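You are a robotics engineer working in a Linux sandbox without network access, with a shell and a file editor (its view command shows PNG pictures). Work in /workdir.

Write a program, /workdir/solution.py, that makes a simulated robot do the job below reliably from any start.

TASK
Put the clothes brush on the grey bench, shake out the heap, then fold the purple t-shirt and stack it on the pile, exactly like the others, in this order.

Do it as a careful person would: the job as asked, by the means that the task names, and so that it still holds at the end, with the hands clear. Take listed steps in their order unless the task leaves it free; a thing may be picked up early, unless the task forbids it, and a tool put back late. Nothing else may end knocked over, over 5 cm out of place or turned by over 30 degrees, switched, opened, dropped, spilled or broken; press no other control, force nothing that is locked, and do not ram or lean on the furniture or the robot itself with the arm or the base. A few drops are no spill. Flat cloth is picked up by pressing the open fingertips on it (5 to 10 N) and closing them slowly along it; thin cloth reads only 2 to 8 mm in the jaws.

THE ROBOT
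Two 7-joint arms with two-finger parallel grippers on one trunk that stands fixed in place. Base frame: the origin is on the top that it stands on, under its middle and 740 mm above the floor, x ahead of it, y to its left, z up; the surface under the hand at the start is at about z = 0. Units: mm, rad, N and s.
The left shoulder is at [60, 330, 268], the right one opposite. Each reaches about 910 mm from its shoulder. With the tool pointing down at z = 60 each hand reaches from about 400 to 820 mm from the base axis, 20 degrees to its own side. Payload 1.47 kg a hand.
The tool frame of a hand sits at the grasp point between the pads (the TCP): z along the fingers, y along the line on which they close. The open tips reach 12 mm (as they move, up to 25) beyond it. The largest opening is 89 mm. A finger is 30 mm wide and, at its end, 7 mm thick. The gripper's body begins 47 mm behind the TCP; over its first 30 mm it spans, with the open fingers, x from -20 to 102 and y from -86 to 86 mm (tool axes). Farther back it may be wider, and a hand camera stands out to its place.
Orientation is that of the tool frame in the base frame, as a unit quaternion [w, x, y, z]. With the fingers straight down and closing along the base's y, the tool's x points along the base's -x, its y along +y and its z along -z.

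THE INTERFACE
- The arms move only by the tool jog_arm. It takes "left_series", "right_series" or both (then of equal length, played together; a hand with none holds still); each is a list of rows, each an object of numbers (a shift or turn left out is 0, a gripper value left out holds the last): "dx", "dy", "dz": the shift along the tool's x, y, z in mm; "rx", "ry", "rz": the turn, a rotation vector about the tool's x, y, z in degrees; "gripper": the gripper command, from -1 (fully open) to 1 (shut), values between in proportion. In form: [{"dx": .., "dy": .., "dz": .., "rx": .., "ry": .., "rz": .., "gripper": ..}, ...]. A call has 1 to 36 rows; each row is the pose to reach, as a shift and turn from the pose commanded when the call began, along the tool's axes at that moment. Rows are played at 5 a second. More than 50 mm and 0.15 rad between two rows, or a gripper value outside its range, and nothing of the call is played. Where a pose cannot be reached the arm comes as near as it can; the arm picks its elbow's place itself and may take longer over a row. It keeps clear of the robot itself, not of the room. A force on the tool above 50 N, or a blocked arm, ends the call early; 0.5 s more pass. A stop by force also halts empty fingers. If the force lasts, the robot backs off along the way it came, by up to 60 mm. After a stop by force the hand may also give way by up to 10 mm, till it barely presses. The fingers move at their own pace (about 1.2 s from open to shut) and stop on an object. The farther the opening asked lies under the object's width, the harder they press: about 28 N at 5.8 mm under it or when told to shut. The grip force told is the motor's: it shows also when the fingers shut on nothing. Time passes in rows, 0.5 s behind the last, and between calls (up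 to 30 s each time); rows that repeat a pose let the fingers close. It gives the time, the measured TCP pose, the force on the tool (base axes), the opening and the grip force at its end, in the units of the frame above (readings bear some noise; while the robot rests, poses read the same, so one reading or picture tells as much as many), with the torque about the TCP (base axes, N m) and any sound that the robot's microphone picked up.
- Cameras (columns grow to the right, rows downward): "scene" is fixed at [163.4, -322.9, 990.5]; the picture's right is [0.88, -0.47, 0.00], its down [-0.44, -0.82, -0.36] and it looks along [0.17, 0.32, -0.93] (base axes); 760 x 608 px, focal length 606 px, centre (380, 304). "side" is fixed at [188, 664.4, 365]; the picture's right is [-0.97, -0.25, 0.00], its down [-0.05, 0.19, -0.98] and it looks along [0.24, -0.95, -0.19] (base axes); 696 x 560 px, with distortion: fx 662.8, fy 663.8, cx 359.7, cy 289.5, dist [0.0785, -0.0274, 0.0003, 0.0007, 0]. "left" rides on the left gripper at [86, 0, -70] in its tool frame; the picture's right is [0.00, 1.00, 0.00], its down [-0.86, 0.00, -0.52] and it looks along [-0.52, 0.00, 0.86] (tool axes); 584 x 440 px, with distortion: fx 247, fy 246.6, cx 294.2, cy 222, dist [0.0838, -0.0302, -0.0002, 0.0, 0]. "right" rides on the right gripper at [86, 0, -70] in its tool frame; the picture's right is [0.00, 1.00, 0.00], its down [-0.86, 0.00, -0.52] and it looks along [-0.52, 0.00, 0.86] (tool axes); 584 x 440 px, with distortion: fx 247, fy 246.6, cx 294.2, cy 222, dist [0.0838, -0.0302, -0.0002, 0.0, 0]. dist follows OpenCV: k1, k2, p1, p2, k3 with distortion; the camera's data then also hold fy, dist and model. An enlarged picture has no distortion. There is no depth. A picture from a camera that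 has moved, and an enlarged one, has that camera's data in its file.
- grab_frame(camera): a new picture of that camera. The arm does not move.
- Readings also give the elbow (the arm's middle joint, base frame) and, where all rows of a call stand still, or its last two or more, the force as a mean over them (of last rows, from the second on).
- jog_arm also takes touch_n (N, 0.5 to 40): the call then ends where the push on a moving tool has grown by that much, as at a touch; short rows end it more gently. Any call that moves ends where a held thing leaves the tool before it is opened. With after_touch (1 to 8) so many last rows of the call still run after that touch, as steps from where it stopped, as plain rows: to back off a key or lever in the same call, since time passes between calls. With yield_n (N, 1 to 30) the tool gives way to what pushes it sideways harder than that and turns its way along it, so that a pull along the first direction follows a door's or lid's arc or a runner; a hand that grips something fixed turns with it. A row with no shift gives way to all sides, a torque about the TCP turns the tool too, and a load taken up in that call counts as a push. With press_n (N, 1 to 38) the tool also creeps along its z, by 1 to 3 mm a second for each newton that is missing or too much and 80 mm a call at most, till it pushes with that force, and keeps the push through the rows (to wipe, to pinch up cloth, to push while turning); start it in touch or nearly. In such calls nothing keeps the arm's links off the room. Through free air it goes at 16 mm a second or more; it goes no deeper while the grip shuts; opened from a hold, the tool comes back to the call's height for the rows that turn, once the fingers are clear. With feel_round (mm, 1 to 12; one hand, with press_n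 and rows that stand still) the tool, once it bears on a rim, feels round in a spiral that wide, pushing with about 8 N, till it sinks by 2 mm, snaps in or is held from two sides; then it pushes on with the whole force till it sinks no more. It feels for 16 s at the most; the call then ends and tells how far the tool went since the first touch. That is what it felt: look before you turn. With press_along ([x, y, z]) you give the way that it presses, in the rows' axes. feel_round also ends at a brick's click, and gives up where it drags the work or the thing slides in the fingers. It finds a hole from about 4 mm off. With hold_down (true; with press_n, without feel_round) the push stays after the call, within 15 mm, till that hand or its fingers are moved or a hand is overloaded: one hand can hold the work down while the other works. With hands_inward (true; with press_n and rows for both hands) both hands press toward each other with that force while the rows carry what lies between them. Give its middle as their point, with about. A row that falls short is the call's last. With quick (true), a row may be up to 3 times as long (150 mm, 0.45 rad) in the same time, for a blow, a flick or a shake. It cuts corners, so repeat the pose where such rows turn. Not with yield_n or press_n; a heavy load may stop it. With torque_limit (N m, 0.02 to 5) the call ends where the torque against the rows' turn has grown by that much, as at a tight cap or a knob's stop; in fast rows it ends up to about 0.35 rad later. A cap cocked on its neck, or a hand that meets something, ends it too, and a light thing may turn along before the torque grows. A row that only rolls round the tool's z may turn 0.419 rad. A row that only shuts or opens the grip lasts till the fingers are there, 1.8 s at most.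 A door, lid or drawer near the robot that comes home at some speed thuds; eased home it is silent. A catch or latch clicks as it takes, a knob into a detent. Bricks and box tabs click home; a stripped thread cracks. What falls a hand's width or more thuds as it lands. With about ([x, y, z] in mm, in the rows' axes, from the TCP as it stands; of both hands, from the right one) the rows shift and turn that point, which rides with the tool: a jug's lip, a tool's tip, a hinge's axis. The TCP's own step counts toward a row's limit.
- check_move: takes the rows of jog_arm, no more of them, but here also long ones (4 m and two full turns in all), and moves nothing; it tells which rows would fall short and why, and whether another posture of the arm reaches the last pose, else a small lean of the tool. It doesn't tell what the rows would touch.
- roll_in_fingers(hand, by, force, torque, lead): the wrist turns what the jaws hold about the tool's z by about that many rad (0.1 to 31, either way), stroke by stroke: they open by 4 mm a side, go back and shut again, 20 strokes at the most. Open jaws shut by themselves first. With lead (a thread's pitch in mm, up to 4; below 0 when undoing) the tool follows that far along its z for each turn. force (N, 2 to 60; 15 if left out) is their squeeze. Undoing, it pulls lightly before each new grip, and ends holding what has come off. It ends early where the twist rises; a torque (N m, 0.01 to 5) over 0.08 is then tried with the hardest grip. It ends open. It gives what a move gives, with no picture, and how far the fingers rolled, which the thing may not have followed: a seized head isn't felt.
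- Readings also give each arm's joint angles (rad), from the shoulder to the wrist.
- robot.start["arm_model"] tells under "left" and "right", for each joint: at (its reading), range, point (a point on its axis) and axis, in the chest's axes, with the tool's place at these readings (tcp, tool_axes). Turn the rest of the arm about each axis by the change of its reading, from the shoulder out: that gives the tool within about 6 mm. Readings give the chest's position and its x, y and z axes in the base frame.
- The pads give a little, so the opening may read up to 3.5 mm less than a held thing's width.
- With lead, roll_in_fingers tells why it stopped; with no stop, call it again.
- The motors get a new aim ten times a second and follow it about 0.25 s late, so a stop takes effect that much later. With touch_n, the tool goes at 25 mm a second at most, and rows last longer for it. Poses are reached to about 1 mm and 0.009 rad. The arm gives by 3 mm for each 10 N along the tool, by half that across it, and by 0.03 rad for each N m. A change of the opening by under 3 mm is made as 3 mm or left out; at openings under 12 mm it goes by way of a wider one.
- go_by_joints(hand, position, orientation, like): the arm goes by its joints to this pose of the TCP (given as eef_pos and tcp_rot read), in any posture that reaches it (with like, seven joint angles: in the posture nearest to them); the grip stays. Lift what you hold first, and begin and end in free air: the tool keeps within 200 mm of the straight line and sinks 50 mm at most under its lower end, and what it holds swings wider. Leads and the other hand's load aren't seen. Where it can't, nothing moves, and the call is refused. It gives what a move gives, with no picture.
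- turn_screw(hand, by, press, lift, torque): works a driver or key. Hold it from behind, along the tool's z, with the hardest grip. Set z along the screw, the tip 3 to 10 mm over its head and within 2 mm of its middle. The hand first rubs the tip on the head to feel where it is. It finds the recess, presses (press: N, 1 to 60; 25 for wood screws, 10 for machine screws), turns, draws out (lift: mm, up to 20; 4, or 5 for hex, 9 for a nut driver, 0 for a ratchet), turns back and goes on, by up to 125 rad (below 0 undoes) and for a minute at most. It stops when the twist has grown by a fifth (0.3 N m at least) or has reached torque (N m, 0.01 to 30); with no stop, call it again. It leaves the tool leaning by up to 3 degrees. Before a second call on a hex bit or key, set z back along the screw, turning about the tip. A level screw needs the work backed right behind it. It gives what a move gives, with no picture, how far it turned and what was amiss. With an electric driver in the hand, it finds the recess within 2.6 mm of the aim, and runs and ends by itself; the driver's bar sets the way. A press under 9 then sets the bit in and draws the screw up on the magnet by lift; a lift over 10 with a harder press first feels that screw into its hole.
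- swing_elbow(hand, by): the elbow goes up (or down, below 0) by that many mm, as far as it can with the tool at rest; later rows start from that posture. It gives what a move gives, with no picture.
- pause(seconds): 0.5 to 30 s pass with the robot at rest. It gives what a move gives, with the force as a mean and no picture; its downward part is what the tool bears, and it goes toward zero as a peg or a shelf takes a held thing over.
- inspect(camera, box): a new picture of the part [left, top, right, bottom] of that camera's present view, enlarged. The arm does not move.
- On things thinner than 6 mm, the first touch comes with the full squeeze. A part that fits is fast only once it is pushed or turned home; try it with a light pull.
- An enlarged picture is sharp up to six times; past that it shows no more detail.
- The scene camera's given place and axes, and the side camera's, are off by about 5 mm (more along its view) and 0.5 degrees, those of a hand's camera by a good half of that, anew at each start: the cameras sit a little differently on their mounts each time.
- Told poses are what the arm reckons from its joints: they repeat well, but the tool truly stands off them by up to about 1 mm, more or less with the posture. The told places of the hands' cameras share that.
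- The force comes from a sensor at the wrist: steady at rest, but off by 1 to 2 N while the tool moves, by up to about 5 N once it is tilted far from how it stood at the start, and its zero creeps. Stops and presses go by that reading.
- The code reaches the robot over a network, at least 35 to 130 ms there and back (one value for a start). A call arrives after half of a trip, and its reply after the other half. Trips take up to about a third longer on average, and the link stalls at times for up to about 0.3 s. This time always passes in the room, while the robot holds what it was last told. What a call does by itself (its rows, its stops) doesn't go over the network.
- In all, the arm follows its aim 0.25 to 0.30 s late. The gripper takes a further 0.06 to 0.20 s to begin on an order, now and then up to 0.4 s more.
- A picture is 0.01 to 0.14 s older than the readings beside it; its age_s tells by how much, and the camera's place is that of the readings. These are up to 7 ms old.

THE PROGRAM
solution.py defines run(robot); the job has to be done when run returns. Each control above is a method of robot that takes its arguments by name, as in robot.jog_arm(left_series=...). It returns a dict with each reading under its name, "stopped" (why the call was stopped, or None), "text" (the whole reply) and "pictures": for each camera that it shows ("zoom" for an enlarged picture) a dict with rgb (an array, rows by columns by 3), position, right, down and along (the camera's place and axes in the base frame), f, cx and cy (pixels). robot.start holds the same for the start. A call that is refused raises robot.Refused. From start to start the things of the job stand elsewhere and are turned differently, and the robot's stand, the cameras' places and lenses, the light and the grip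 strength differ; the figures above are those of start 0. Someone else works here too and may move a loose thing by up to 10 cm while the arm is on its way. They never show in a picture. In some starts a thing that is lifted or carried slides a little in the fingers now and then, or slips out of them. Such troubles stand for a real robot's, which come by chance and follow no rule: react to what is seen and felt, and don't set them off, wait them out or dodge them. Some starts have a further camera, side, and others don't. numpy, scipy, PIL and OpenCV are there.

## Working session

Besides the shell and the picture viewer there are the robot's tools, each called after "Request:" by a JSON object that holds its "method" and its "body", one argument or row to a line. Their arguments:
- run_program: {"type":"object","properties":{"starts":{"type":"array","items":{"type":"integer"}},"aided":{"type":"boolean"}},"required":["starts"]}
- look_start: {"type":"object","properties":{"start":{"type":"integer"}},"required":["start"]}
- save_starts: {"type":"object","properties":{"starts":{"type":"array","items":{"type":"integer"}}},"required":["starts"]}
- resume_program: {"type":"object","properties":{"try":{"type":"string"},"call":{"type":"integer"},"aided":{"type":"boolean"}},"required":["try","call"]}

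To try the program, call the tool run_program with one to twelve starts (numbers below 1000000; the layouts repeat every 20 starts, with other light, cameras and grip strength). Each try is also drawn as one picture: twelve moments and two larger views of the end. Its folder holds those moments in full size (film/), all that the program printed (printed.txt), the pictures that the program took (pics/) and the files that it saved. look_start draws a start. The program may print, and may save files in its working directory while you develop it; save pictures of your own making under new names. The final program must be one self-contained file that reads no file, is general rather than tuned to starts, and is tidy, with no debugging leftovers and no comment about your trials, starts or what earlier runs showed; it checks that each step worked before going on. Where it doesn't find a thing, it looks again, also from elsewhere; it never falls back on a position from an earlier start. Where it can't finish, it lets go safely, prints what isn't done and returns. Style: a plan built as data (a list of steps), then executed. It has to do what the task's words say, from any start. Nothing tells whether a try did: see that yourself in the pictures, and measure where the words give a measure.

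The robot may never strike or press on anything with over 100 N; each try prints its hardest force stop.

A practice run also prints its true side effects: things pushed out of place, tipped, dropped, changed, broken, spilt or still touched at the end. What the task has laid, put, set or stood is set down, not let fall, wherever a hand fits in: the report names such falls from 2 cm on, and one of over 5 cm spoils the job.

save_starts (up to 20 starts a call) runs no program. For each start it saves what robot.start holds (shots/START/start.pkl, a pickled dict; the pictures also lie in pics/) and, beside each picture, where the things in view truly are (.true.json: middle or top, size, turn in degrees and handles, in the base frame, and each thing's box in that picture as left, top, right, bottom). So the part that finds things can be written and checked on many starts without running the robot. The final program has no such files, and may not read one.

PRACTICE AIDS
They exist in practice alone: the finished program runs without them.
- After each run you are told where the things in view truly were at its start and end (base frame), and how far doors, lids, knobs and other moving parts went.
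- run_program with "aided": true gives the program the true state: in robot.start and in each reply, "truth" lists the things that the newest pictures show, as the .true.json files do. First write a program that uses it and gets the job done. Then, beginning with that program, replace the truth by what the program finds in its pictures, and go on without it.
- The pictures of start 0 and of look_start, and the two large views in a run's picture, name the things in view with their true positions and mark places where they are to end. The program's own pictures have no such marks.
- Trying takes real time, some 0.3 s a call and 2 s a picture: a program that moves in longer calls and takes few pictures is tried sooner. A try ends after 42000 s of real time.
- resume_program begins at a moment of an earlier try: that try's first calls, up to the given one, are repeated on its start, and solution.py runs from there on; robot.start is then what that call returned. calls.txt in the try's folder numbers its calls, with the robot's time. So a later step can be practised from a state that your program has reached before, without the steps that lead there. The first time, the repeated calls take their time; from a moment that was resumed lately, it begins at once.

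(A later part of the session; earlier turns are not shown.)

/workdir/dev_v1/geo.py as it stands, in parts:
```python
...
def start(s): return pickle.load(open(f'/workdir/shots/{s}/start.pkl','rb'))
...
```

```bash
cd /workdir && for s in 23 33; do echo "== $s"; awk '/fold the hem over real/{f=1} f' runs/013_start$s/log.txt | head -34 | sed 's/gap /g/g; s/F\[[^]]*\]//g' | cut -c1-330; done
```

```text
== 23
 458.3 ===== fold the hem over real 107 min
 460.9   jog 5 {quick: True}  | l [269, 590, 310, 51, 0] g88.3 g0.0  e[-6, 266, 551]
 460.9 > find (pile, right, [361.1, -420.3], (340.0, 276.0), ((44.0, function))) 
 462.5   jog 5 {quick: True}  | r [391, -320, 339, -12, 16] g88.7 g0.1  e[-55, -500, 484]
 465.0 UNWIND right (0.0, -0.8, 0.0, 2.4, 0.0, 1.2, 0.2)
 466.2   jog 2 {quick: True}  | r [386, -427, 341, -17, 22] g88.7 g0.1  e[-119, -320, 506]
 466.2 < find (Box([353.5, -422.5], (343.8, 274.2), 5.5), 44.0)
 466.2 > scoop (Box([320.9, 196.9], (680.4, 284.8), 89.7), -1, 38.0, 7.0, 9.0) 
 466.2 > end_spots (Box([320.9, 196.9], (680.4, 284.8), 89.7), -1, 38.0) 
 466.2 < end_spots {left: [426.6, -104.6], right: [210.1, -103.9]}
 468.4   jog 3 {quick: True}  | l [390, 336, 248, 33, 2] g58.0 g0.1  e[-25, 259, 544] | r [366, -321, 266, -19, -9] g57.7 g0.0  e[-173, -320, 453]
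 470.5 UNWIND left (-0.0, -0.5, 0.0, 2.4, -0.0, 1.3, 0.6)
 472.7   jog 4 {quick: True}  | l [387, 56, 179, 13, 1] g58.0 g0.1  e[82, 300, 563] | r [283, -181, 188, -25, -1] g57.7 g0.2  e[-207, -382, 389]
 475.1 UNWIND right (1.7, -1.2, -0.5, 2.9, -1.0, 1.5, 2.1)
 476.4   jog 3 {quick: True}  | l [425, -133, 134, 0, 0] g58.0 g0.0  e[222, 203, 483] | r [196, -129, 135, -31, 0] g57.7 g0.0  e[130, -443, 534]
 477.9 UNWIND right (1.4, -0.6, 0.2, 2.9, -0.5, 1.2, 2.4)
 479.9   jog 3 {}  | l [425, -135, 9, 0, 0] g58.0 g0.0  e[248, 182, 445] | r [197, -129, 18, -31, 0] g57.7 g0.0  e[51, -315, 565]
 481.6   jog 5 {press_n: 4.0}  | l [425, -135, 3, 0, 1] g58.3 g0.6  e[249, 181, 443] | r [201, -130, 12, -31, 0] g58.0 g1.1  e[55, -308, 565]
 484.9   jog 10 {}  | l [427, -113, 9, -1, -1] g9.3 g27.8  e[246, 183, 448] | r [207, -112, 14, -30, 0] g5.3 g28.2  e[58, -300, 564]
 484.9 SHOT 16 scoop
 486.5   jog 4 {}  | l [427, -120, 91, -1, 0] g9.3 g26.8  e[227, 195, 474] | r [207, -121, 95, -31, 0] g4.7 g27.8  e[20, -412, 551]
 486.5 SHOT 17 lifted
 489.5   jog 6 {}  | l [454, -275, 124, 1, 6] g8.7 g26.7  e[234, 124, 394] | r [234, -280, 124, -29, -20] g4.7 g27.6  e[-36, -541, 454]
 490.8   jog 3 {}  | l [463, -336, 145, 1, 18] g8.4 g25.3  e[227, 112, 382] | r [243, -343, 145, -29, -20] g4.7 g28.0  e[-113, -565, 328]
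 491.8 UNWIND right (0.7, -1.5, -0.3, 3.1, -0.6, 1.5, 1.2)
 493.8   jog 3 {}  | l [458, -217, 144, 1, 12] g8.4 g25.4  e[229, 194, 472] | r [239, -224, 144, -29, -13] g4.7 g28.0  e[-52, -481, 499]
 496.5   jog 7 {}  | l [451, 3, 146, 1, 0] g8.4 g25.0  e[161, 283, 544] | r [231, -3, 143, -28, 0] g4.7 g27.6  e[50, -298, 564]
 496.5 > see_collar (91.9) 
 496.5 < see_collar [366.1, 270.7]
 496.5 SHOT 18 see_collar
 503.6   jog 19 {} stopped in row 19 (left hand): the arm was blocked (arm near the other arm); the commanded pose is now the measured one | l [479, 201, 106, 1, 1] g29.4 g0.1  e[117, 311, 560] | r [259, 196, 109, -28, 22] g29.4 g0.1  e[119, -177, 517]
 503.6 !!!!! fold the hem over Trouble('the arm was stopped: stopped in row 19 (left hand): the arm was blocked (arm near the other arm); the commanded pose is now the measured one')
 503.6 ===== shake out the heap real 123 min
 504.4   jog 7 {quick: True} stopped in row 1 (left hand): the arm was blocked (arm near the other arm); the commanded pose is now the measured one | l [479, 201, 105, 1, 1] g29.4 g0.1  e[117, 311, 560] | r [260, 195, 107, -32, 16] g29.4 g0.0  e[119, -177, 516]
== 33
 425.5 ===== fold the hem over real 98 min
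 428.8   jog 5 {quick: True}  | l [377, 420, 321, 31, 0] g88.8 g0.0  e[-40, 344, 548]
 430.0   jog 3 {quick: True}  | l [269, 591, 310, 51, 0] g88.8 g0.0  e[-67, 333, 537]
 432.4 UNWIND left (-0.9, -0.5, 0.0, 2.2, 0.0, 1.4, -0.0)
 432.4 > find (pile, right, [390.7, -343.5], (340.0, 276.0), ((44.0, function))) 
 434.0   jog 4 {quick: True}  | r [399, -344, 340, -3, 22] g88.8 g0.0  e[-108, -429, 493]
 436.2 UNWIND right (-0.0, -0.8, -0.0, 2.5, -0.0, 1.1, 0.0)
 436.2 < find (Box([384.6, -348.7], (343.5, 275.6), 19.5), 44.0)
 436.2 > scoop (Box([317.9, 202.6], (674.8, 272.3), 91.4), -1, 38.0, 7.0, 9.0) 
 436.2 > end_spots (Box([317.9, 202.6], (674.8, 272.3), 91.4), -1, 38.0) 
 436.2 < end_spots {left: [426.2, -94.6], right: [224.1, -97.1]}
 437.8   jog 3 {quick: True}  | l [389, 339, 249, 33, 2] g57.5 g0.0  e[-22, 242, 540] | r [368, -259, 267, 10, 14] g57.5 g0.0  e[-114, -347, 509]
 439.4 UNWIND left (-0.0, -0.5, 0.0, 2.4, -0.0, 1.3, 0.6)
 442.0   jog 6 {quick: True}  | l [428, -123, 134, 2, 0] g57.5 g0.1  e[222, 209, 487] | r [240, -121, 135, 31, 0] g57.5 g0.0  e[-73, -379, 530]
 444.2 UNWIND right (-0.1, -0.9, 0.8, 2.8, 0.7, 1.2, -0.3)
 446.6   jog 3 {}  | l [427, -124, 8, 1, 0] g57.5 g0.0  e[248, 188, 450] | r [240, -121, 10, 31, 0] g57.5 g0.0  e[-2, -279, 555]
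 448.2   jog 5 {press_n: 4.0}  | l [427, -125, 7, 1, 0] g58.0 g0.1  e[248, 188, 450] | r [240, -121, 5, 31, 0] g57.5 g0.1  e[9, -279, 557]
 451.7   jog 10 {}  | l [426, -101, 7, 1, -1] g7.6 g8.3  e[245, 190, 454] | r [229, -104, 9, 31, 0] g4.3 g20.8  e[3, -283, 556]
 451.7 SHOT 14 scoop
 454.1   jog 4 {}  | l [428, -110, 94, 1, 0] g6.4 g5.1  e[226, 203, 480] | r [230, -113, 94, 31, 0] g4.1 g20.6  e[-106, -307, 514]
 454.1 SHOT 15 lifted
 456.4   jog 5 {}  | l [445, -270, 125, 3, 4] g6.4 g5.0  e[232, 121, 392] | r [248, -276, 125, 33, -4] g4.1 g20.4  e[-155, -277, 467]
 457.6 UNWIND right (-0.5, -1.2, 0.7, 2.9, 0.7, 1.4, -0.9)
 459.6   jog 3 {}  | l [452, -328, 145, 3, 16] g6.0 g5.2  e[226, 116, 392] | r [255, -337, 144, 33, 0] g4.1 g20.4  e[-133, -159, 417]
 460.5 UNWIND right (-0.6, -1.2, 0.5, 3.0, 0.5, 1.3, -1.0)
 462.6   jog 3 {}  | l [444, -185, 146, 3, 9] g6.0 g5.8  e[220, 213, 490] | r [248, -195, 145, 33, 0] g4.1 g21.0  e[-178, -210, 401]
 465.4 UNWIND right (1.4, -1.1, -0.8, 2.8, -0.7, 1.4, 0.7)
 468.1   jog 6 {}  | l [434, 5, 143, 3, 0] g4.3 g20.6  e[150, 287, 549] | r [237, -4, 145, 33, 0] g4.1 g21.2  e[139, -392, 548]
 468.1 > see_collar (92.8) 
 468.1 < see_collar [316.3, 279.4]
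 468.1 SHOT 16 see_collar
 477.6   jog 17 {} stopped in row 15 (left hand): the arm was blocked (arm near the other arm); the commanded pose is now the measured one | l [418, 211, 31, 3, 4] g29.5 g0.1  e[117, 317, 560] | r [221, 203, 29, 33, -7] g30.0 g0.2  e[15, -104, 456]
 477.6 !!!!! fold the hem over Trouble('the arm was stopped: stopped in row 15 (left hand): the arm was blocked (arm near the other arm); the commanded pose is now the measured one')
 477.6 ===== shake out the heap real 112 min
```

```bash
cd /workdir && awk '/fold the hem over real/{f=1} f' runs/013_start38/log.txt | head -75 | sed 's/gap /g/g; s/F\[[^]]*\]//g' | cut -c1-260; grep -n "" runs/013_start38/calls.txt | awk '$2>340 && $2<356' | head -20
```

```text
 346.1 ===== fold the hem over real 94 min
 348.3   jog 5 {quick: True}  | l [270, 591, 310, 51, 0] g88.8 g0.1  e[-33, 289, 548]
 348.3 > find (pile, right, [388.6, -446.4], (340.0, 276.0), ((44.0, function))) 
 350.7   jog 5 {quick: True}  | r [389, -340, 340, -14, 16] g88.8 g0.1  e[-97, -405, 509]
 351.9 UNWIND right (-0.0, -0.8, 0.0, 2.4, 0.0, 1.2, 0.2)
 352.9   jog 2 {quick: True}  | r [381, -443, 341, -19, 22] g88.8 g0.0  e[-119, -309, 505]
 352.9 < find (Box([380.5, -445.2], (339.9, 272.6), -2.5), 44.0)
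 352.9 > scoop (Box([356.3, 177.1], (675.3, 269.1), 91.6), -1, 38.0, 7.0, 9.0) 
 352.9 > end_spots (Box([356.3, 177.1], (675.3, 269.1), 91.6), -1, 38.0) 
 352.9 < end_spots {left: [462.8, -119.8], right: [264.5, -124.6]}
 354.4   jog 3 {quick: True}  | l [389, 329, 248, 33, 2] g57.6 g0.1  e[-31, 297, 549] | r [377, -342, 267, -9, 14] g58.0 g0.0  e[-115, -333, 509]
 356.2   jog 6 {quick: True}  | l [465, -148, 136, 2, 0] g57.6 g0.1  e[255, 190, 444] | r [269, -153, 136, 12, 0] g58.0 g0.0  e[-80, -374, 527]
 358.5 UNWIND left (0.9, 0.7, 0.0, 1.2, -0.1, 1.3, 1.0)
 359.8   jog 3 {}  | l [466, -148, 10, 2, 0] g57.6 g0.2  e[222, 135, 425] | r [269, -153, 9, 12, 0] g58.0 g0.0  e[43, -322, 565]
 361.4   jog 5 {press_n: 4.0}  | l [465, -149, 2, 1, 0] g58.0 g1.2  e[222, 134, 423] | r [269, -152, 3, 12, 0] g58.4 g0.7  e[52, -318, 565]
 364.1   jog 10 {}  | l [462, -128, 6, 2, 0] g7.2 g8.5  e[217, 137, 431] | r [267, -132, 8, 12, 0] g6.4 g11.5  e[53, -319, 565]
 364.1 SHOT 12 scoop
 365.8   jog 4 {}  | l [463, -134, 93, 2, 0] g6.0 g6.7  e[208, 149, 453] | r [266, -141, 93, 12, 0] g5.2 g20.0  e[-47, -365, 544]
 365.8 SHOT 13 lifted
 368.1   jog 7 {}  | l [463, -333, 145, 1, 18] g6.0 g6.6  e[204, 101, 393] | r [266, -336, 145, 11, 0] g5.2 g19.5  e[-156, -341, 473]
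 370.1   jog 3 {}  | l [461, -190, 144, 1, 10] g4.8 g19.8  e[186, 179, 492] | r [264, -194, 146, 11, 0] g5.2 g19.9  e[-113, -370, 507]
 371.9   jog 6 {}  | l [456, 3, 146, 1, 0] g4.8 g19.6  e[145, 260, 544] | r [259, -1, 145, 11, 0] g5.2 g19.9  e[16, -310, 562]
 371.9 > see_collar (91.2) 
 371.9 < see_collar [349.7, 263.7]
 371.9 SHOT 14 see_collar
 377.7   jog 16 {}  | l [449, 204, 130, 2, 0] g30.0 g0.0  e[84, 325, 565] | r [252, 201, 129, 11, 0] g30.0 g0.1  e[190, -203, 504]
 379.4 UNWIND right (1.2, 0.4, 0.0, 1.8, -0.0, 1.0, 1.0)
 381.3   jog 6 {quick: True}  | r [384, -276, 258, -24, 0] g88.8 g0.0  e[-14, -430, 539]
 383.2 UNWIND right (-0.3, -0.6, 0.3, 2.4, 0.2, 1.3, 0.4)
 384.7   jog 4 {quick: True}  | r [298, -560, 310, -44, 0] g88.8 g0.0  e[-26, -284, 549]
 386.5   jog 6 {quick: True}  | l [351, 153, 370, -32, 22] g88.8 g0.0  e[-80, 431, 511]
 386.5 > check_shape (Shirt, Box([352.2, 91.4], (355.3, 270.2), 92.1), (362.0, 280.0), (30, 24), 15) 
 386.5 SHOT 15 see_packet
 386.5 ===== stack the shirt on the pile real 101 min
 386.5 > scoop (Box([352.2, 91.4], (355.3, 270.2), 92.1), 1, 54.0, 14.0, 24.0) 
 386.5 > end_spots (Box([352.2, 91.4], (355.3, 270.2), 92.1), 1, 54.0) 
 386.5 < end_spots {left: [440.8, 209.2], right: [250.1, 198.2]}
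 388.7   jog 2 {quick: True}  | l [374, 176, 310, -23, 16] g73.6 g0.0  e[-66, 415, 524] | r [387, -371, 266, -33, 3] g74.0 g0.2  e[-26, -283, 549]
 390.6   jog 3 {quick: True}  | l [390, 194, 264, -16, 11] g73.6 g0.0  e[-46, 399, 538] | r [345, -163, 231, -23, 4] g74.0 g0.1  e[-49, -283, 541]
 392.9 UNWIND right (0.5, -0.4, 0.0, 2.4, -0.0, 1.3, 1.0)
 394.6   jog 5 {quick: True}  | l [439, 245, 135, 2, 0] g73.6 g0.2  e[58, 349, 565] | r [249, 234, 136, 2, 0] g74.0 g0.0  e[160, -132, 467]
 396.6   jog 3 {}  | l [440, 245, 9, 2, 0] g73.6 g0.1  e[147, 302, 551] | r [249, 233, 8, 2, 0] g74.0 g0.6  e[174, -108, 430]
 398.2   jog 5 {press_n: 4.0}  | l [441, 244, 3, 2, 0] g74.0 g0.4  e[154, 299, 549] | r [249, 233, 3, 2, 0] g74.0 g0.5  e[175, -107, 429]
 401.8   jog 13 {}  | l [441, 218, 12, 2, 0] g6.4 g16.1  e[157, 301, 548] | r [251, 208, 12, 2, 0] g7.5 g17.3  e[165, -79, 390]
 401.8 SHOT 16 scoop
 404.3   jog 4 {}  | l [441, 201, 68, 2, 0] g5.2 g14.3  e[110, 320, 561] | r [251, 202, 52, 2, 0] g6.8 g15.0  e[162, -91, 413]
 404.3    TEXT ([-1.8, 19.1, -26.9], [-1.3, 29.9, -42.7]) {stopped: None, clock: 404.3, right hand out of reach, approached as far as the arm can: row 3 (row 3: the arm would meet the other arm; short by 20.0 mm and 0.0 rad), left joints allow a turn about the
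 406.2   jog 1 {}  | l [442, 184, 93, 2, 0] g5.2 g14.6  e[92, 309, 563] | r [251, 184, 76, 2, 0] g6.8 g15.0  e[161, -108, 438]
 406.2 SHOT 17 lifted
 410.5   jog 13 {}  | l [403, 30, 339, 41, 39] g4.8 g13.6  e[63, 284, 562] | r [249, -85, 341, 39, -11] g6.8 g14.8  e[-15, -412, 544]
 414.2   jog 15 {}  | l [285, 25, 368, 91, 0] g4.8 g12.6  e[159, 314, 548] | r [280, -166, 368, 91, 0] g6.4 g14.7  e[84, -343, 564]
 415.9   jog 5 {}  | l [267, -138, 369, 84, 8] g4.8 g13.1  e[237, 231, 486] | r [262, -330, 368, 91, -1] g6.4 g13.9  e[42, -410, 554]
 418.3   jog 5 {}  | l [250, -273, 368, 77, 35] g4.8 g13.5  e[232, 199, 473] | r [245, -464, 369, 91, 0] g6.4 g14.4  e[18, -444, 540]
 421.6 UNWIND right (-0.7, -0.3, 0.3, 1.9, -0.2, 2.1, -2.1)
 423.6   jog 7 {}  | l [213, -342, 358, 73, 46] g4.4 g12.9  e[226, 178, 463] | r [207, -534, 358, 91, 0] g6.4 g14.4  e[39, -297, 563]
 423.6 SHOT 18 hang
 429.8   jog 24 {}  | l [537, -356, 168, 73, 34] g30.4 g0.1  e[252, 127, 372] | r [532, -548, 171, 91, 0] g30.0 g0.0  e[152, -391, 545]
 432.9   jog 8 {quick: True}  | l [378, 205, 252, 60, 0] g88.8 g0.0  e[-39, 295, 547]
 434.6 UNWIND left (-0.0, -0.5, 0.3, 2.4, 0.2, 1.3, 1.3)
 436.5   jog 3 {quick: True}  | l [380, 412, 282, 55, 0] g88.8 g0.2  e[-36, 311, 549]
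 437.7   jog 3 {quick: True}  | l [269, 590, 311, 51, 0] g88.8 g0.0  e[-51, 309, 543]
 439.9 UNWIND left (-0.9, -0.5, 0.0, 2.2, 0.0, 1.4, -0.0)
 442.1   jog 8 {quick: True}  | r [380, -443, 369, -20, 22] g88.4 g0.1  e[-44, -168, 495]
 443.5 UNWIND right (-0.3, -0.8, -0.0, 2.4, -0.0, 1.2, 0.0)
 443.5 > check_shape (Shirt, Box([390.3, -446.2], (329.2, 264.6), -1.6), (362.0, 280.0), (30, 24), 15) 
 443.5 LENIENT the folded shirt measures 329 by 265 mm
 443.5 > check_shape (Shirt, Box([390.3, -446.2], (329.2, 264.6), -1.6), (362.0, 280.0), (90, 90), 90) 
 443.5 SHOT 19 see_packet
 443.5 ===== put the tray back real 122 min
 444.8   jog 2 {quick: True}  | l [270, 590, 311, 51, 0] g88.8 g0.0  e[4, 259, 552]
 444.8 > find (tray, right, [30.0, -590.0], (310.0, 230.0), ((94.0, method), (50.0, function))) 
 446.6   jog 6 {quick: True}  | r [99, -657, 346, -81, 17] g88.4 g0.1  e[-75, -198, 498]
 448.0 UNWIND right (-1.4, -0.8, -0.0, 2.4, -0.0, 1.2, -0.0)
 449.8   jog 2 {quick: True}  | r [22, -668, 340, -96, 22] g88.4 g0.1  e[50, -150, 505]
 449.8 < find (Box([32.5, -602.5], (305.0, 230.0), -90.0), 50.0)
177:177 341.6 s jog_arm
178:178 343.6 s jog_arm
179:179 343.6 s grab_frame
180:180 343.7 s grab_frame
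181:181 346.1 s jog_arm
182:182 346.1 s grab_frame
183:183 346.2 s grab_frame
184:184 346.5 s grab_frame
185:185 346.6 s grab_frame
186:186 348.3 s jog_arm
187:187 350.7 s jog_arm
188:188 351.9 s go_by_joints
189:189 352.9 s jog_arm
190:190 352.9 s grab_frame
191:191 354.4 s jog_arm
```

```bash
cd /workdir && cat sim/mock.py; cat sim/par.sh; cat dev/kin.py
```

```text
import sys,os,time,pickle,traceback
os.environ['OMP_NUM_THREADS']='1'; os.environ['OPENBLAS_NUM_THREADS']='1'
sys.path.insert(0,'/workdir/sim'); exec(open('/workdir/dev/load.py').read()); cv2.setNumThreads(1)
from cloth import Cloth,K,f4
Rot=Rotation; unit=lambda a:np.array(a)/np.linalg.norm(a); exec(open('/workdir/dev/kin.py').read())
def heap(seed,c):
    fn=f'/workdir/sim/heap{seed}_{c}.npy'
    if not os.path.exists(fn):
        r=np.random.RandomState(seed); q=Cloth(c=c); q.X[:,1]-=300
        def go(ids,d,T):
            q.W[:]=1; q.W[ids]=0; q.V[ids,:3]=np.array(d)/T
            for _ in range(int(T*50)): q.advance(20)
        for k in range(2):
            ids=[r.randint(q.n)]; go(ids,[0,0,750],1.2); go(ids,[0,0,0],.4)
            for _ in range(4): go(ids,[*r.randn(2)*60,-170],.4)
            go([],[0,0,0],.6)
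        np.save(fn,q.X)
    X=np.load(fn); X[:,:2]-=(X[:,:2].max(0)+X[:,:2].min(0))/2; return X
def col(t,l): return 150*np.exp(np.array([t[0]+.02,0,t[1]-.08])+l)
class Thing:
    def __init__(s,name,box,z,h): s.name,s.box,s.z,s.h=name,box,z,h
class Mock:
    class Refused(Exception): pass
    def __init__(s,no,seed=0,c=20,layers=99,fine=0):
        s.fine=fine; s.cc=c
        s.rnd=np.random.RandomState(seed*100+no); T=geo.truth(no); S=geo.start(no); s.layers=layers
        cx,cy=[t for n,t in T.items() if 'bench' in n][0]['top'][:2]; s.room=Room(cx-390,cx+400,cy-690,cy+690)
        g=lambda k:[t for n,t in T.items() if k in n]
        p=g('pink')[0]; b=g('brush')[0]; t=g('tray')
        bx=lambda t,size,ref:Box(np.array(t['centre'][:2]),size,wrap(t.get('turn',t.get('turn_deg',0))+ref,0,180))
        s.pile=Thing('pile',Box(np.array(p['centre'][:2]),(372,286),wrap(p['yaw']+90,0,180)),0,44)
        s.brush=Thing('brush',Box(np.array(b['centre'][:2]),(126,42),b['yaw']),44,30)
        s.tray=Thing('tray',Box(np.array(t[0]['centre'][:2]) if t else np.array([cx+20,cy+520.]),(310,230),wrap(t[0]['yaw'],0,180) if t else 5),0,50); s.tray0=s.tray.box.middle.copy()
        s.c=Cloth(c=c); X=heap((no+seed*7)%20,23); X[:,:2]=turned(X[:,:2],s.rnd.uniform(0,360))
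        lo,hi=s.pile.box.corners()[:,1].max(),s.tray.box.corners()[:,1].min()
        X[:,:2]+=[cx,(lo+hi)/2]; X[:,2]+=40; s.c.X[:]=X; s.c.wall,s.c.left=s.room.back,s.room.left
        s.p={h:np.array(S[h+'_eef_pos'],float) for h in HANDS}; s.R={h:Rotation.from_quat(np.roll(S[h+'_tcp_rot'],-1)) for h in HANDS}
        s.g=dict.fromkeys(HANDS,89.); s.aimg=dict(s.g); s.att={h:None for h in HANDS}; s.rigid={h:None for h in HANDS}; s.stop={h:0. for h in HANDS}
        s.scooping=False; s.final=dict(s.g); s.t=0; s.awake=0; s.still=0; s.film=[]; s.film3=[]; s.F={h:np.zeros(3) for h in HANDS}; s.warned={}; s.moved=False; s.npic=0; s.tag=''
        s.err={h:(s.rnd.randn(3)*1.6,Rotation.from_rotvec(s.rnd.randn(3)*.003)) for h in HANDS}
        s.arm={h:Arm(S['arm_model'][h],np.array([0,0,268.])) for h in HANDS}; s.q={h:np.array(S[h+'_joint angles']) for h in HANDS}; s.swings=0
        s.obstacles(); s.idle(1); s.awake=0; s.still=99; s.start=s.read()
    def obstacles(s):
        o=[]
        for t in (s.pile,s.tray):
            if t.z<50: o+=[[*t.box.middle,0,math.sin(math.radians(t.box.angle))],[t.box.size[0]/2-10,t.box.size[1]/2-10,t.z+t.h,10]]
        for h in HANDS: o+=[[*SHOULDER[h][:2],0,0],[0,0,330,65]]
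        o+=[[0,0,0,0],[0,0,900,35]]
        s.c.OB=np.array(o,'f4')
    def tip(s,h): return s.p[h]+s.R[h].apply([0,0,TIP])
    def read(s,stopped=None):
        d=dict(clock=s.t,stopped=stopped,text='',pictures={})
        for h in HANDS:
            w=s.p[h]-s.R[h].apply([76,0,247])-SHOULDER[h]; l=length(w); up=np.array([0,0,1.])-w*w[2]/l/l
            d.update({h+'_eef_pos':s.p[h].tolist(),h+'_tcp_rot':np.roll(s.R[h].as_quat(),1).tolist(),h+'_finger_gap':round(s.g[h],1),h+'_force':s.F[h].round(1).tolist(),h+'_grip_force':28.*(s.g[h]>s.aimg[h]+.5),
                      h+'_joint angles':s.q[h].round(2).tolist(),h+'_elbow':s.arm[h].fk(s.q[h])[2][3]})
        return d
    def warn(s,k,v):
        k=k.replace(' left',' L').replace(' right',' R')+'@'+s.tag[:9]
        if v<s.warned.get(k,(-1,))[0]: s.warned[k]=(round(float(v)),round(s.t))
    def joints(s):
        L={}
        for h in HANDS:
            s.q[h],err=s.arm[h].ik(s.p[h],s.R[h].as_matrix(),s.q[h]); s.warn('ik '+h,6-err*300); _,_,P,A=s.arm[h].fk(s.q[h])
            knee=P[4]+A[4]*((P[3]-P[4])@A[4]); ch=[P[1],P[3],knee,P[4],P[6],s.p[h]-s.R[h].apply([0,0,130])]; L[h]=l=np.vstack([np.linspace(a,b,8) for a,b in zip(ch,ch[1:])])
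            s.warn('ARM-rightwall '+h,l[:,1].min()-85-s.room.right); s.warn('ARM-pole '+h,length(l[:,:2]).min()-55-40); s.warn('ARM-shelf '+h,np.maximum(s.room.back-300-l[:,0],715-l[:,2]).min()-52)
            s.warn('ARM-tray '+h,np.hypot(np.maximum(s.tray.box.distance(l[8:,:2]),0),np.maximum(l[8:,2]-s.tray.z-50,0)).min()-60 if s.rigid[h] is not s.tray else 0)
            s.warn('ARM-low '+h,l[:26,2].min()-230); s.warn('ARM-near '+h,length(P[4]-SHOULDER[h])-180)
            s.warn('ARM-limit '+h,np.degrees(np.minimum(s.q[h]-s.arm[h].range[:,0],s.arm[h].range[:,1]-s.q[h]).min())-6)
            s.warn('ARM-off '+h,200-abs((P[3]-SHOULDER[h])@unit(np.cross([0,0,1],P[4]-SHOULDER[h]))))
            o=[x for x in HANDS if x!=h][0]; s.warn('ARM-foot '+h,np.hypot(length(l[:,:2]-SHOULDER[o][:2]),np.maximum(l[:,2]-300,0)).min()-125)
        s.warn('ARM-arms',length(L['left'][:,None]-L['right'][None]).min()-125)
    def swing_elbow(s,hand,by):
        h=hand; s.swings+=1; R=s.R[h].as_matrix()
        off=lambda q:(lambda P:abs((P[3]-SHOULDER[h])@unit(np.cross([0,0,1],P[4]-SHOULDER[h]))))(s.arm[h].fk(q)[2])
        for _ in range(60):
            c,C,P,A=s.arm[h].fk(s.q[h]); n=np.linalg.svd(np.vstack([np.cross(A,c-P).T/300,A.T]))[2][-1]
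            k=np.argmin([off(s.q[h]+k*.05*n) for k in (-1,0,1)])-1
            if not k or off(s.q[h])<70: break
            s.q[h]=s.q[h]+k*.05*n; s.joints()
        s.idle(1); return s.read()
    def check(s):
        B={}; s.joints()
        for h in HANDS:
            w=s.p[h]-s.R[h].apply([0,0,247]); out=direction(outward(h,s.tip(h))); f=s.R[h].apply([0,0,1]); w=w-76*np.array([*(out*-f[2]),f[:2]@out])
            s.warn('reach '+h,649-length(w-SHOULDER[h]))
            b=B[h]=s.tip(h)+s.R[h].apply(HULL[:,:3]); r=HULL[:,3]
            s.warn('wall '+h,min((s.room.back-b[:,0]-r).min(),(b[:,1]-s.room.right-r).min()))
            s.warn('shelf '+h,(np.maximum(s.room.back-300-b[:,0],715-b[:,2])-r).min())
            s.warn('floor '+h,(b[1:,2]-r[1:]).min())
            for o in HANDS: s.warn('base '+h,(np.hypot(length(b[:,:2]-SHOULDER[o][:2]),np.maximum(b[:,2]-330,0))-r-65).min())
            s.warn('pole '+h,(length(b[:,:2])-r-35).min())
            s.warn('roll '+h,170-abs(wrap(bearing(s.R[h].apply([1,0,0])) -bearing(out))) if f[2]<-.8 else 0)
            for t in (s.tray,s.pile):
                if s.rigid[h] is not t and 'tray' not in s.tag and 'room' not in s.tag and 'stack' not in s.tag: s.warn(t.name+' '+h,(np.hypot(np.maximum(t.box.distance(b[:,:2]),0),np.maximum(b[:,2]-t.z-t.h,0))-r*[.2,1,1,1,1,1]).min())
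        T=s.tray.box
        for o in HANDS: s.warn('tray-base',T.distance(SHOULDER[o][:2])-65)
        s.warn('tray-wall',min(s.room.back-T.corners()[:,0].max(),T.corners()[:,1].min()-s.room.right)); s.warn('tray-pole',T.distance(np.zeros(2))-45)
        s.warn('hands',(length(B['left'][:,None]-B['right'][None])-HULL[:,3]-HULL[:,3:]).min()-15)
    def cloth(s,dt=.02):
        c=s.c; c.W[:]=1; held=False
        for h in HANDS:
            if s.att[h]:
                ids,loc,side,g0=s.att[h]; q=loc.copy(); k=min(1,s.g[h]/g0); q[:,1]=side*(s.g[h]/2-1)+(loc[:,1]-side*g0/2)*k; 
                c.W[ids]=0; c.V[ids,:3]=(s.tip(h)+s.R[h].apply(q)-c.X[ids,:3])/dt; held|=np.abs(c.V[ids]).max()>1
        if held: s.still=0
        if c.X[:,2].max()<-100: s.still=99
        if s.still<15:
            c.advance(20); s.awake+=dt; s.moved=True; s.still=s.still+1 if np.percentile(np.abs(c.V[:,:3]).max(1),99)<12 else 0
            for h in HANDS: s.F[h]=.7*s.F[h]+.3*(c.F[s.att[h][0],:3].sum(0) if s.att[h] else 0)
            m=c.X[:,2]>-5
            s.warn('cloth on tray',(np.maximum(s.tray.box.distance(c.X[:,:2]),c.X[:,2]-s.tray.z-s.tray.h)-3).min())
        s.t+=dt
    def idle(s,T):
        for _ in range(int(T*50)): s.fingers(); s.cloth()
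    def top(s,h,xy=None):
        t=s.tip(h); z=44. if s.pile.box.distance(t[:2])<0 else 0.; q=s.R[h].inv().apply(s.c.X[:,:3]-t)
        m=(np.abs(q[:,0])<22)&(np.abs(np.abs(q[:,1])-s.g[h]/2)<12)
        return z,m,q
    def fingers(s):
        for h in HANDS:
            g,a=s.g[h],s.aimg[h]
            if a<g and s.final[h]<5 and not s.att[h] and not s.rigid[h] and g>20:
                t=s.tip(h); s.stop[h]=0
                if s.brush.box.distance(t[:2])<-8 and t[2]<s.brush.z+25: s.rigid[h]=s.brush; s.stop[h]=39
                elif abs(s.tray.box.distance(t[:2]))<18 and t[2]<s.tray.z+40: s.rigid[h]=s.tray; s.stop[h]=2.8
                else:
                    z,m,q=s.top(h); deep=25 if s.scooping else 9; m&=q[:,2]<deep
                    if m.any():
                        ids=np.nonzero(m)[0]; side=np.sign(q[ids,1])
                        if len(set(side))==1:
                            far=np.nonzero((np.abs(q[:,0])<22)&(q[:,1]*-side[0]>0)&(np.abs(q[:,1])<g/2)&(q[:,2]<deep))[0]; q[far,1]=-side[0]*g/2; ids=np.r_[ids,far]; side=np.sign(q[ids,1])
                        s.att[h]=(ids,q[ids],side,g); s.stop[h]=min(2+len(ids)*.35,12)
                if s.rigid[h]: r=s.rigid[h]; r.rel=(s.R[h].inv().apply([*(r.box.middle-t[:2]),r.z-t[2]]),r.box.angle-bearing(s.R[h].apply([0,1,0])))
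            if a>g+.01 and g>s.stop[h]+3:
                if s.att[h]: s.att[h]=None; s.still=0; s.F[h]*=0
                if s.rigid[h]: r=s.rigid[h]; r.z=44. if s.pile.box.distance(r.box.middle)<0 else 0.; r.box.angle=wrap(r.box.angle,0,180); s.rigid[h]=None; s.obstacles()
                s.stop[h]=0
            s.g[h]=max(g+np.clip(a-g,-1.5,1.5),min(s.stop[h],g))
            if r:=s.rigid[h]:
                q=s.tip(h)+s.R[h].apply(r.rel[0]); r.box.middle=q[:2]; r.z=q[2]; r.box.angle=r.rel[1]+bearing(s.R[h].apply([0,1,0]))
                if r is s.tray: s.obstacles()
    def jog_arm(s,left_series=None,right_series=None,quick=False,touch_n=None,press_n=None):
        ser={h:x for h,x in zip(HANDS,(left_series,right_series)) if x}; n={len(x) for x in ser.values()}
        if len(n)>1 or not 1<=min(n)<=36 or (quick and press_n): raise s.Refused('rows')
        n=min(n); P={};Q={};G={}; dur=np.full(n,.2)
        for h,x in ser.items():
            a=np.array([[0]*6+[1-2*s.aimg[h]/89]]+[[r[k] for k in('dx','dy','dz','rx','ry','rz','gripper')] for r in x]); r=Rotation.from_rotvec(a[:,3:6],degrees=True)
            d=length(np.diff(a[:,:3],axis=0)); w=(r[:-1].inv()*r[1:]).magnitude()
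            if d.max()>50*(1+2*quick) or w.max()>.15*(1+2*quick) or np.abs(a[:,6]).max()>1: raise s.Refused(f'row too long {d.max():.0f} {w.max():.2f}')
            P[h]=s.p[h]+s.R[h].apply(a[:,:3]); Q[h]=s.R[h]*r; G[h]=(1-a[:,6])*44.5; s.final[h]=G[h][-1]; s.scooping=not press_n
            if touch_n: dur=np.maximum(dur,d/25)
            dur=np.maximum(dur,np.where((d<.5)&(np.abs(np.diff(G[h]))>12),np.abs(np.diff(G[h]))/74+.2,0))
            if press_n:
                z,m,q=s.top(h); t=s.tip(h); z+=min(1+m.sum()*.5,max(s.c.X[m,2].max()-z,0)*.6+1) if m.any() else 0
                z=t[2]-3 if n==5 and G[h][-1]>5 else z; s.warn('press start '+h,22-(t[2]-z)); P[h][1:,2]-=min(t[2]-z,22); dur[0]=1.5
        T=np.r_[0,np.cumsum(dur)]; sl={h:Slerp(T,Q[h]) for h in ser}; F0={h:s.F[h].copy() for h in HANDS}; why=None; end=T[-1]; t=0; u=np.zeros(2); cut=1e9
        while t<end+.5:
            t+=.02; 
            for h in ser:
                ta=min(max(t-.13,0),end,cut); k=.14 if t<end+.4 else .6
                s.p[h]=s.p[h]+k*(np.array([np.interp(ta,T,x) for x in P[h].T])-s.p[h]); s.R[h]=s.R[h]*Rotation.from_rotvec(k*(s.R[h].inv()*sl[h](ta)).as_rotvec())
                s.aimg[h]=G[h][min(np.searchsorted(T,max(t-.1,1e-3)),n)]
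                r=s.rigid[h]; hit=r and r.z<(44 if s.pile.box.distance(r.box.middle)<0 else 0)-.5
                hit=hit or (touch_n and s.tip(h)[2]<(44 if s.pile.box.distance(s.tip(h)[:2])<0 else 0))
                if touch_n and all(s.att.values()):
                    a,b=(s.att[k][0] for k in HANDS); hit=hit or (length(s.c.X[a,None,:3]-s.c.X[None,b,:3])-length(s.c.U[a,None]-s.c.U[None,b])).max()>4
                if touch_n and not why and (hit or length(s.F[h]-F0[h])>touch_n): why='touch'; end=min(t,end); cut=ta
                if length(s.F[h])>15: s.warn('pull '+h,-length(s.F[h]))
            s.fingers(); s.cloth()
            if round(t*50)%10==0: s.check()
            if s.fine and round(t*50)%s.fine==0: s.snap()
        s.idle(.14); s.snap(); return s.read(why)
    def go_by_joints(s,hand,position,orientation,like):
        h=hand; R=Rotation.from_quat(np.roll(orientation,-1)); q0=s.q[h]; q1=s.arm[h].ik(np.array(position),R.as_matrix(),like)[0]; s.swings+=1; p0=s.p[h]
        for q in np.linspace(q0,q1,10):
            c,C,_,_=s.arm[h].fk(q); s.q[h]=q; s.p[h]=c; s.R[h]=Rotation.from_matrix(C)
            if s.t>7: s.check(); s.warn('stray '+h,(30 if s.att[h] or s.rigid[h] or h in DBG['job'].arms.holding else 30)-length(c-p0))
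        s.p[h]=np.array(position); s.R[h]=R; s.idle(2); return s.read()
    def pause(s,seconds): s.idle(seconds); return s.read()
    def grab_frame(s,camera):
        s.idle(.3); s.npic+=1; h=camera; R=s.R[h]; ax=np.array([[0,1,0],[-.857,0,-.515],[-.515,0,.857]]); told=R.apply(ax); pos=s.p[h]+R.apply([86,0,-70])
        A=(R*s.err[h][1]).apply(ax); E=pos+R.apply(s.err[h][0]); w,hh,f=584,440,247.
        u,v=np.meshgrid(np.arange(w,dtype='f4'),np.arange(hh,dtype='f4')); d=np.dstack([(u-294)/f,(v-222)/f,np.ones_like(u)])@A.astype('f4')
        k=np.where(d[...,2]<-.01,-E[2]/np.minimum(d[...,2],-.01),1e4); x,y=E[0]+k*d[...,0],E[1]+k*d[...,1]; r=s.room
        im=np.empty((hh,w,3),'f4'); im[:]=col((0,0),0); im[(x<r.near)|(y>r.left)]=col((.1,-.2),-.6); im[(x>r.back-3)]=col((0,0),-1); im[(x>r.back+6)|((y<r.right)&(x>r.near))]=col((.03,-.05),.25)
        Z=np.where((x>r.near)&(y<r.left),k+2,1e4).astype('f4'); O=np.zeros((hh,w,4),'f4')
        def S(X): q=(X-E)@A.T; return f4(np.c_[294+f*q[:,0]/q[:,2],222+f*q[:,1]/q[:,2],q[:,2]])
        for t,name,sz in ((s.pile,'pile',(340,276)),(s.tray,'tray',None),(s.brush,'brush',None)):
            b=Box(t.box.at(-8),sz,t.box.angle) if sz else t.box; gx,gy=np.meshgrid(np.linspace(-.5,.5,7),np.linspace(-.5,.5,7))
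            X=np.c_[b.middle+turned(np.c_[gx.ravel()*b.size[0],gy.ravel()*b.size[1]],b.angle),np.full(49,t.z+t.h)]; i=np.array([a*7+c for a in range(6) for c in range(6)])
            Z0=Z.copy(); K['raster'](72,np.r_[np.c_[i,i+1,i+7],np.c_[i+1,i+8,i+7]].astype('i4').copy(),S(X),f4(X),w,hh,Z,O); im[Z<Z0]=col(COLOURS[name],-.3)
        c=s.c; Z0=Z.copy(); K['raster'](len(c.T),c.T,S(c.X[:,:3]),f4(np.c_[c.U,np.abs(c.N[:,2])]),w,hh,Z,O); m=Z<Z0; o=O[m]
        pr=(o[:,3]>0)&((((np.abs(o[:,0])-52)/42)**2+((o[:,1]-208)/30)**2<1)|((np.abs(o[:,0])<95)&(np.abs(o[:,1]-186)<4)))
        im[m]=np.where(pr[:,None],col((.09,.33),-1.3),col(COLOURS['shirt'],-.7))*(.7+.3*o[:,2:3])
        im=np.clip(cv2.GaussianBlur(im,(0,0),.6)+s.rnd.randn(hh,w,3)*2,0,255).astype('u1')
        d=s.read(); d['pictures']={h:dict(rgb=im,position=pos,right=told[0],down=told[1],along=told[2],f=f,cx=294,cy=222)}; return d
    def draw(s,res=5.):
        r=s.room; y0=s.pile.box.middle[1]-200; c=s.c; X=c.X.copy(); N=c.N.copy()
        c.X[:,0],c.X[:,1]=-X[:,1],X[:,0]; bx=(-r.left-60,-r.left+1240,r.near-10,r.back+20); a=c.view((0,1,2),bx,res)
        px=lambda p:np.int32(np.c_[(-p[:,1]-bx[0])/res,(bx[3]-p[:,0])/res])
        for t in (s.pile,s.tray,s.brush): cv2.polylines(a,[px(t.box.corners())],True,(0,90,0))
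        cv2.polylines(a,[px(np.array([[r.near,r.left],[r.back,r.left],[r.back,r.right]]))],False,(0,0,0))
        for h in HANDS:
            cv2.circle(a,px(SHOULDER[h][None])[0].tolist(),int(65/res),(90,90,90))
            if s.tip(h)[2]<250 or s.att[h]: cv2.circle(a,px(s.tip(h)[None])[0].tolist(),3,(0,0,0) if h=='left' else (0,200,255),-1)
        if X[:,2].max()>200 and res>4:
            m=-X[:,1].mean(); b=c.view((0,2,1),(m-400,m+400,-20,900),7.); a[-b.shape[0]:,-b.shape[1]:]=b
        c.X[:]=X; cv2.putText(a,f'{s.t:.0f} {s.tag[:14]} z{s.tip("left")[2]:.0f},{s.tip("right")[2]:.0f}',(2,10),0,.35,(0,0,0)); return a
    def draw3(s):
        c=s.c; X=c.X.copy(); m=(X.max(0)+X.min(0))/2; c.X[:,0],c.X[:,1]=m[1]-X[:,1],X[:,0]-m[0]
        a=np.hstack([c.view((0,1,2),(-360,360,-270,270),3.),c.view((0,2,1),(-360,360,-10,530),3.),c.view((1,2,0),(-270,270,-10,530),3.)]); c.X[:]=X
        cv2.putText(a,f'{s.t:.1f} {s.tag[:14]} z{s.tip("left")[2]:.0f},{s.tip("right")[2]:.0f}',(2,10),0,.35,(0,0,0)); return a
    def snap(s):
        if s.moved and s.awake>0 and s.fine: s.film3.append(s.draw3())
        if s.moved and s.awake>0: s.film.append(s.draw()); s.moved=False
    def judge(s):
        q=s.pile.box.local(s.c.X[:,:2]); lo,hi=q.min(0),q.max(0); off=np.r_[lo+[186,143],hi-[186,143]]
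        neck=np.argmin(length(s.c.U-[0,10])); near=length(q-q[neck])<14
        chest=np.argmin(length(s.c.U-[0,150])); K['normals'](s.c.n,len(s.c.T),s.c.X,s.c.T,s.c.N)
        ok=np.abs(off).max()<25 and np.abs(hi-lo-[372,286]).max()<25 and s.c.X[neck,2]>s.c.X[near,2].max()-3 and s.c.N[chest,2]<-.5 and q[neck,0]>100 and abs(q[neck,1])<30
        return f'{"OK  " if ok else "FAIL"} edges {off.round().astype(int).tolist()} neck {q[neck].round().tolist()} z {s.c.X[:,2].min():.0f}..{s.c.X[:,2].max():.0f} tray {length(s.tray.box.middle-s.tray0):.0f} awake {s.awake:.0f}s t {s.t:.0f} pics {s.npic} swings {s.swings}'
def cheat(job,m,pair):
    r=m.rnd; side=r.choice([1,-1]); P={'side':[(623,211*side),(66,190*side)],'diag':[(623,211*side),(170,-332*side)],'sleeves':[(170,332),(170,-332)]}[pair]
    P=(np.array(P,float)+r.randn(2,2)*6)[::-1]; w=length(P[0]-P[1]); y=sum(job.lane)/2
    job.arms.move({h:[dict(place=[265,y+SIDE[h]*(w/2-8)],z=600,heading=r.choice([0,45*SIDE[h]]),opening=0)] for h in HANDS})
    c=m.c; U=c.U[:,::-1]; e=(P[0]-P[1])/w; a=(U-P.mean(0))@e; b=(U-P.mean(0))@turned(e,90); f=r.choice([1,-1])
    c.X[:,0]=265+f*12*np.tanh(b/12); c.X[:,1]=y+a*(w-16)/w; c.X[:,2]=600-np.maximum(np.abs(b)-6,0); c.V[:]=0
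    for h,p in zip(HANDS,P):
        ids=np.nonzero(length(U-p)<20)[0]; m.att[h]=(ids,m.R[h].inv().apply(c.X[ids,:3]-m.tip(h))*[1,0,1],np.sign(r.randn(len(ids)))*0,60); m.g[h]=m.stop[h]=4; job.arms.holding.add(h)
    m.still=0; job.arms.now=m.pause(.5); job.stretch(w-60); job.lay_toward() if pair=='side' else job.lay_away(np.abs((PATTERN-P[0])@turned(e,90)).max())
def cheat_strip(job,m,w=272,off=0):
    from lab import fold
    fn=f'/tmp/cs_{m.cc}_{w}_{off}.npy'; c=m.c
    if not os.path.exists(fn):
        q=Cloth(c=m.cc); X=q.X; X[:,2]=40; fold(X,0,w/2-12+off,1,33); fold(X,0,-w/2+20+off,-1,25); X[:,2]=X[:,2].max()+2-X[:,2]; X[:,1]*=-1
        for _ in range(110): q.advance(20)
        np.save(fn,X)
    X=np.load(fn); X[:,0]+=job.nearest_x([job.hem_y+600,job.hem_y+25])-PLEAT-X[:,0].min(); X[:,1]+=job.hem_y-X[:,1].min(); c.X[:]=X; c.V[:]=0; m.still=0; job.arms.now=m.pause(.3)
    job.seen=job.see_shirt(z=8); job.strip=job.seen.folded(90); log('STRIP',job.strip)
exec(compile(open('/workdir/dev/dbg.py').read(),'/workdir/dev/dbg.py','exec'))
if os.environ.get('EXTRA'): exec(compile(open(os.environ['EXTRA']).read(),os.environ['EXTRA'],'exec'))
if __name__=='__main__':
    import contextlib
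    kw={a.split('=')[0]:eval(a.split('=')[1]) for a in sys.argv[1:] if '=' in a}; lim=kw.pop('lim',500); pair=kw.pop('pair',0); W=kw.pop('w',272); OFF=kw.pop('off',0); OUT=kw.pop('out',''); SCOOP.update({k:kw.pop(k) for k in list(kw) if k in SCOOP}); DBG['until']={0:None,1:'fold the first side',2:'fold the second side',3:'shake out the heap',4:'fold the hem over',5:'stack the shirt on the pile'}[kw.pop('until',0)]
    for no in [int(a) for a in sys.argv[1:] if '=' not in a]:
        d=f'/tmp/mk/{no}{OUT}'; os.system(f'rm -rf {d}; mkdir -p {d}'); os.chdir(d); t0=time.time(); m=Mock(no,**kw); DBG.update(mock=m,limit=lambda:m.awake>lim)
        if pair==4:
            PLAN[3].action=lambda job:cheat_strip(job,m,W,OFF)
            for k in (4,5,6): PLAN[k].action=lambda job:None
            PLAN[7].tries=1
        elif pair:
            def once(job):
                DBG['job']=job; m.tag='cheat'; PLAN[3].action=real; cheat(job,m,['','side','diag','sleeves'][pair])
            real=PLAN[3].action; PLAN[3].action=once
        with contextlib.redirect_stdout(open('printed.txt','w')):
            try: run(m)
            except BaseException: print(traceback.format_exc())
        pickle.dump(m.film,open('film.pkl','wb')); pickle.dump(m.film3,open('film3.pkl','wb')); np.save('X.npy',m.c.X); cv2.imwrite('end.png',m.draw(2.))
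        print(no,[l.split('Box')[1].split('), ')[0].split('(')[-1] for l in open('log.txt') if 'STRIP' in l or ('check_shape' in l and '(90, 90)' not in l and '(70, 45)' not in l)],m.judge(),f'{time.time()-t0:.0f}s',m.warned); print(''.join('    '+l for l in open('printed.txt') if not l.startswith('done')),end='',flush=True)
#!/bin/bash
# par.sh "opts" starts...
cd /workdir; o=$1; shift; echo "$@" | tr ' ' '\n' | xargs -P2 -I{} sh -c "python3 sim/mock.py {} $o > /tmp/mk_{}.out 2>&1"; for s in "$@"; do cat /tmp/mk_$s.out; done
class Arm:
    def __init__(s, model, chest):
        s.at = np.array(model['at']); s.range = np.array(model['range'])
        s.pt = np.array(model['point']) + chest; s.ax = np.array([unit(a) for a in model['axis']])
        s.tcp = np.array(model['tcp']) + chest
        s.R0 = Rot.from_matrix(np.array(model['tool_axes']).T).as_matrix()
    def fk(s, q):
        R, t = np.eye(3), np.zeros(3); P = np.empty((7, 3)); A = np.empty((7, 3))
        M = Rot.from_rotvec(s.ax * (np.asarray(q) - s.at)[:, None]).as_matrix()
        for i in range(7):
            P[i] = R @ s.pt[i] + t; A[i] = R @ s.ax[i]
            R = R @ M[i]; t = P[i] - R @ s.pt[i]
        return R @ s.tcp + t, R @ s.R0, P, A
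    def ik(s, p, R, q, n=30):
        q = np.array(q, float)
        for _ in range(n):
            c, C, P, A = s.fk(q)
            e = np.r_[(p - c) / 300., Rot.from_matrix(R @ C.T).as_rotvec()]
            if np.abs(e).max() < 1e-3: break
            J = np.vstack([np.cross(A, c - P).T / 300., A.T])
            d = J.T @ np.linalg.solve(J @ J.T + 1e-3 * np.eye(6), e)
            q = np.clip(q + d * min(1, .3 / np.abs(d).max()), s.range[:, 0], s.range[:, 1])
        return q, np.abs(e).max()
```

```bash
cd /workdir && cat dev/mk.sh dev/load.py; grep -h "TEXT" runs/01[0-3]_*/log.txt | grep -o "would [a-z ]*\|blocked ([a-z ]*)\|row [0-9]*: [a-z ,']*;" | sed 's/row [0-9]*: //' | sort | uniq -c; grep -ho "blocked ([a-z ]*)" runs/01[0-3]_*/log.txt | sort | uniq -c; grep -m1 "TEXT" runs/013_start38/log.txt | cut -c1-1200; python3 - <<'E'
import sys; sys.path.insert(0,'dev')
import geo, numpy as np
S=geo.start(0); m=S['arm_model']['left']
for k in m: print(k, np.round(m[k],2).tolist())
E
```

```text
#!/bin/bash
cd /workdir/dev; cat "$@" > ../solution.py; python3 -m py_compile ../solution.py
import sys,glob,time,os,pickle; sys.path.insert(0,'/workdir/dev')
for _f in ('p1','p2','p3','p4'):
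    if os.path.exists(f'/workdir/dev/{_f}.py'): exec(compile(open(f'/workdir/dev/{_f}.py').read(),f'/workdir/dev/{_f}.py','exec'))
import geo
def rgb(v):
    c=np.exp(np.dstack([v.light+v.tint[...,1],v.light,v.light+v.tint[...,0]]))*140*v.seen[...,None]
    return np.clip(c,0,255).astype('u1')
def up(im): return np.ascontiguousarray(im[::-1,::-1])
def line(im,pts,col,close=True): cv2.polylines(im,[to_cells(pts)],close,col,1)
def sheet(ims,cols,scale=1,out='/tmp/m.png'):
    ims=list(ims)+[np.zeros_like(ims[0])]*(-len(ims)%cols)
    m=np.vstack([np.hstack(ims[i:i+cols]) for i in range(0,len(ims),cols)]); cv2.imwrite(out,cv2.resize(m,None,fx=scale,fy=scale,interpolation=cv2.INTER_AREA))
      2 blocked (forearm on something outside)
      2 the arm is stretched;
     47 the arm would meet the other arm;
     14 the arm would meet the robot's body;
     11 blocked (arm near the other arm)
     18 blocked (forearm on something outside)
      1 blocked (hand on the other arm)
 251.3    TEXT ([-1.0, 2.0, -2.7], [0.2, 1.6, -5.0]) {stopped: None, clock: 251.3, left joints allow a turn about the tool's z of: (4.7, -5.4), right joints allow a turn about the tool's z of: (2.8, -4.4)} clock: 251.3 / left_eef_pos: [270.3, 279.0, 362.6] / left_tcp_rot: [0.003, 0.952, -0.306, -0.001] / left_force: [0.0, -0.1, 0.1] / left_torque: [-0.03, 0.0, 0.03] / left_finger_gap: 4.4 / left_grip_force: 19.7 / left_joint angles: [0.67, -0.913, -0.229, 2.334, -0.175, 1.707, -0.119] / left_elbow: [-90.1, 464.0, 487.9] / right_eef_pos: [448.1, -176.6, 359.9] / right_tcp_rot: [-0.029, 0.996, -0.042, 0.072] / right_force: [0.2, 0.7, -0.2] / right_torque: [-0.08, 0.02, 0.0] / right_finger_gap: 6.0 / right_grip_force: 9.3 / right_joint angles: [0.44 [0.67, -0.913, -0.229, 2.334, -0.175, 1.707, -0.119] [0.445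, -0.333, -0.052, 2.04, -0.028, 1.279, 0.483]
at [0.88, -0.34, -0.23, 2.06, -0.08, 1.41, -2.47]
range [[-3.05, 3.05], [-2.02, 2.06], [-3.05, 3.05], [-0.05, 3.16], [-3.05, 3.05], [-1.66, 3.11], [-3.05, 3.05]]
point [[60.0, 330.0, 0.0], [60.0, 330.0, 0.0], [-1.8, 405.4, 276.3], [38.2, 375.9, 293.3], [315.3, 161.5, 316.1], [315.3, 161.5, 316.1], [374.7, 113.9, 219.2]]
axis [[0.0, 0.0, -1.0], [0.77, 0.63, 0.0], [0.21, -0.26, -0.94], [0.61, 0.79, -0.08], [-0.77, 0.62, 0.16], [0.63, 0.78, -0.0], [-0.0, 0.0, 1.0]]Traceback (most recent call last):
  File "<stdin>", line 4, in <module>
    return _wrapfunc(a, 'round', decimals=decimals, out=out)
    return _wrapit(obj, method, *args, **kwds)
    result = getattr(arr, method)(*args, **kwds)
numpy._core._exceptions._UFuncOutputCastingError: Cannot cast ufunc 'multiply' output from dtype('float64') to dtype('bool') with casting rule 'same_kind'
```

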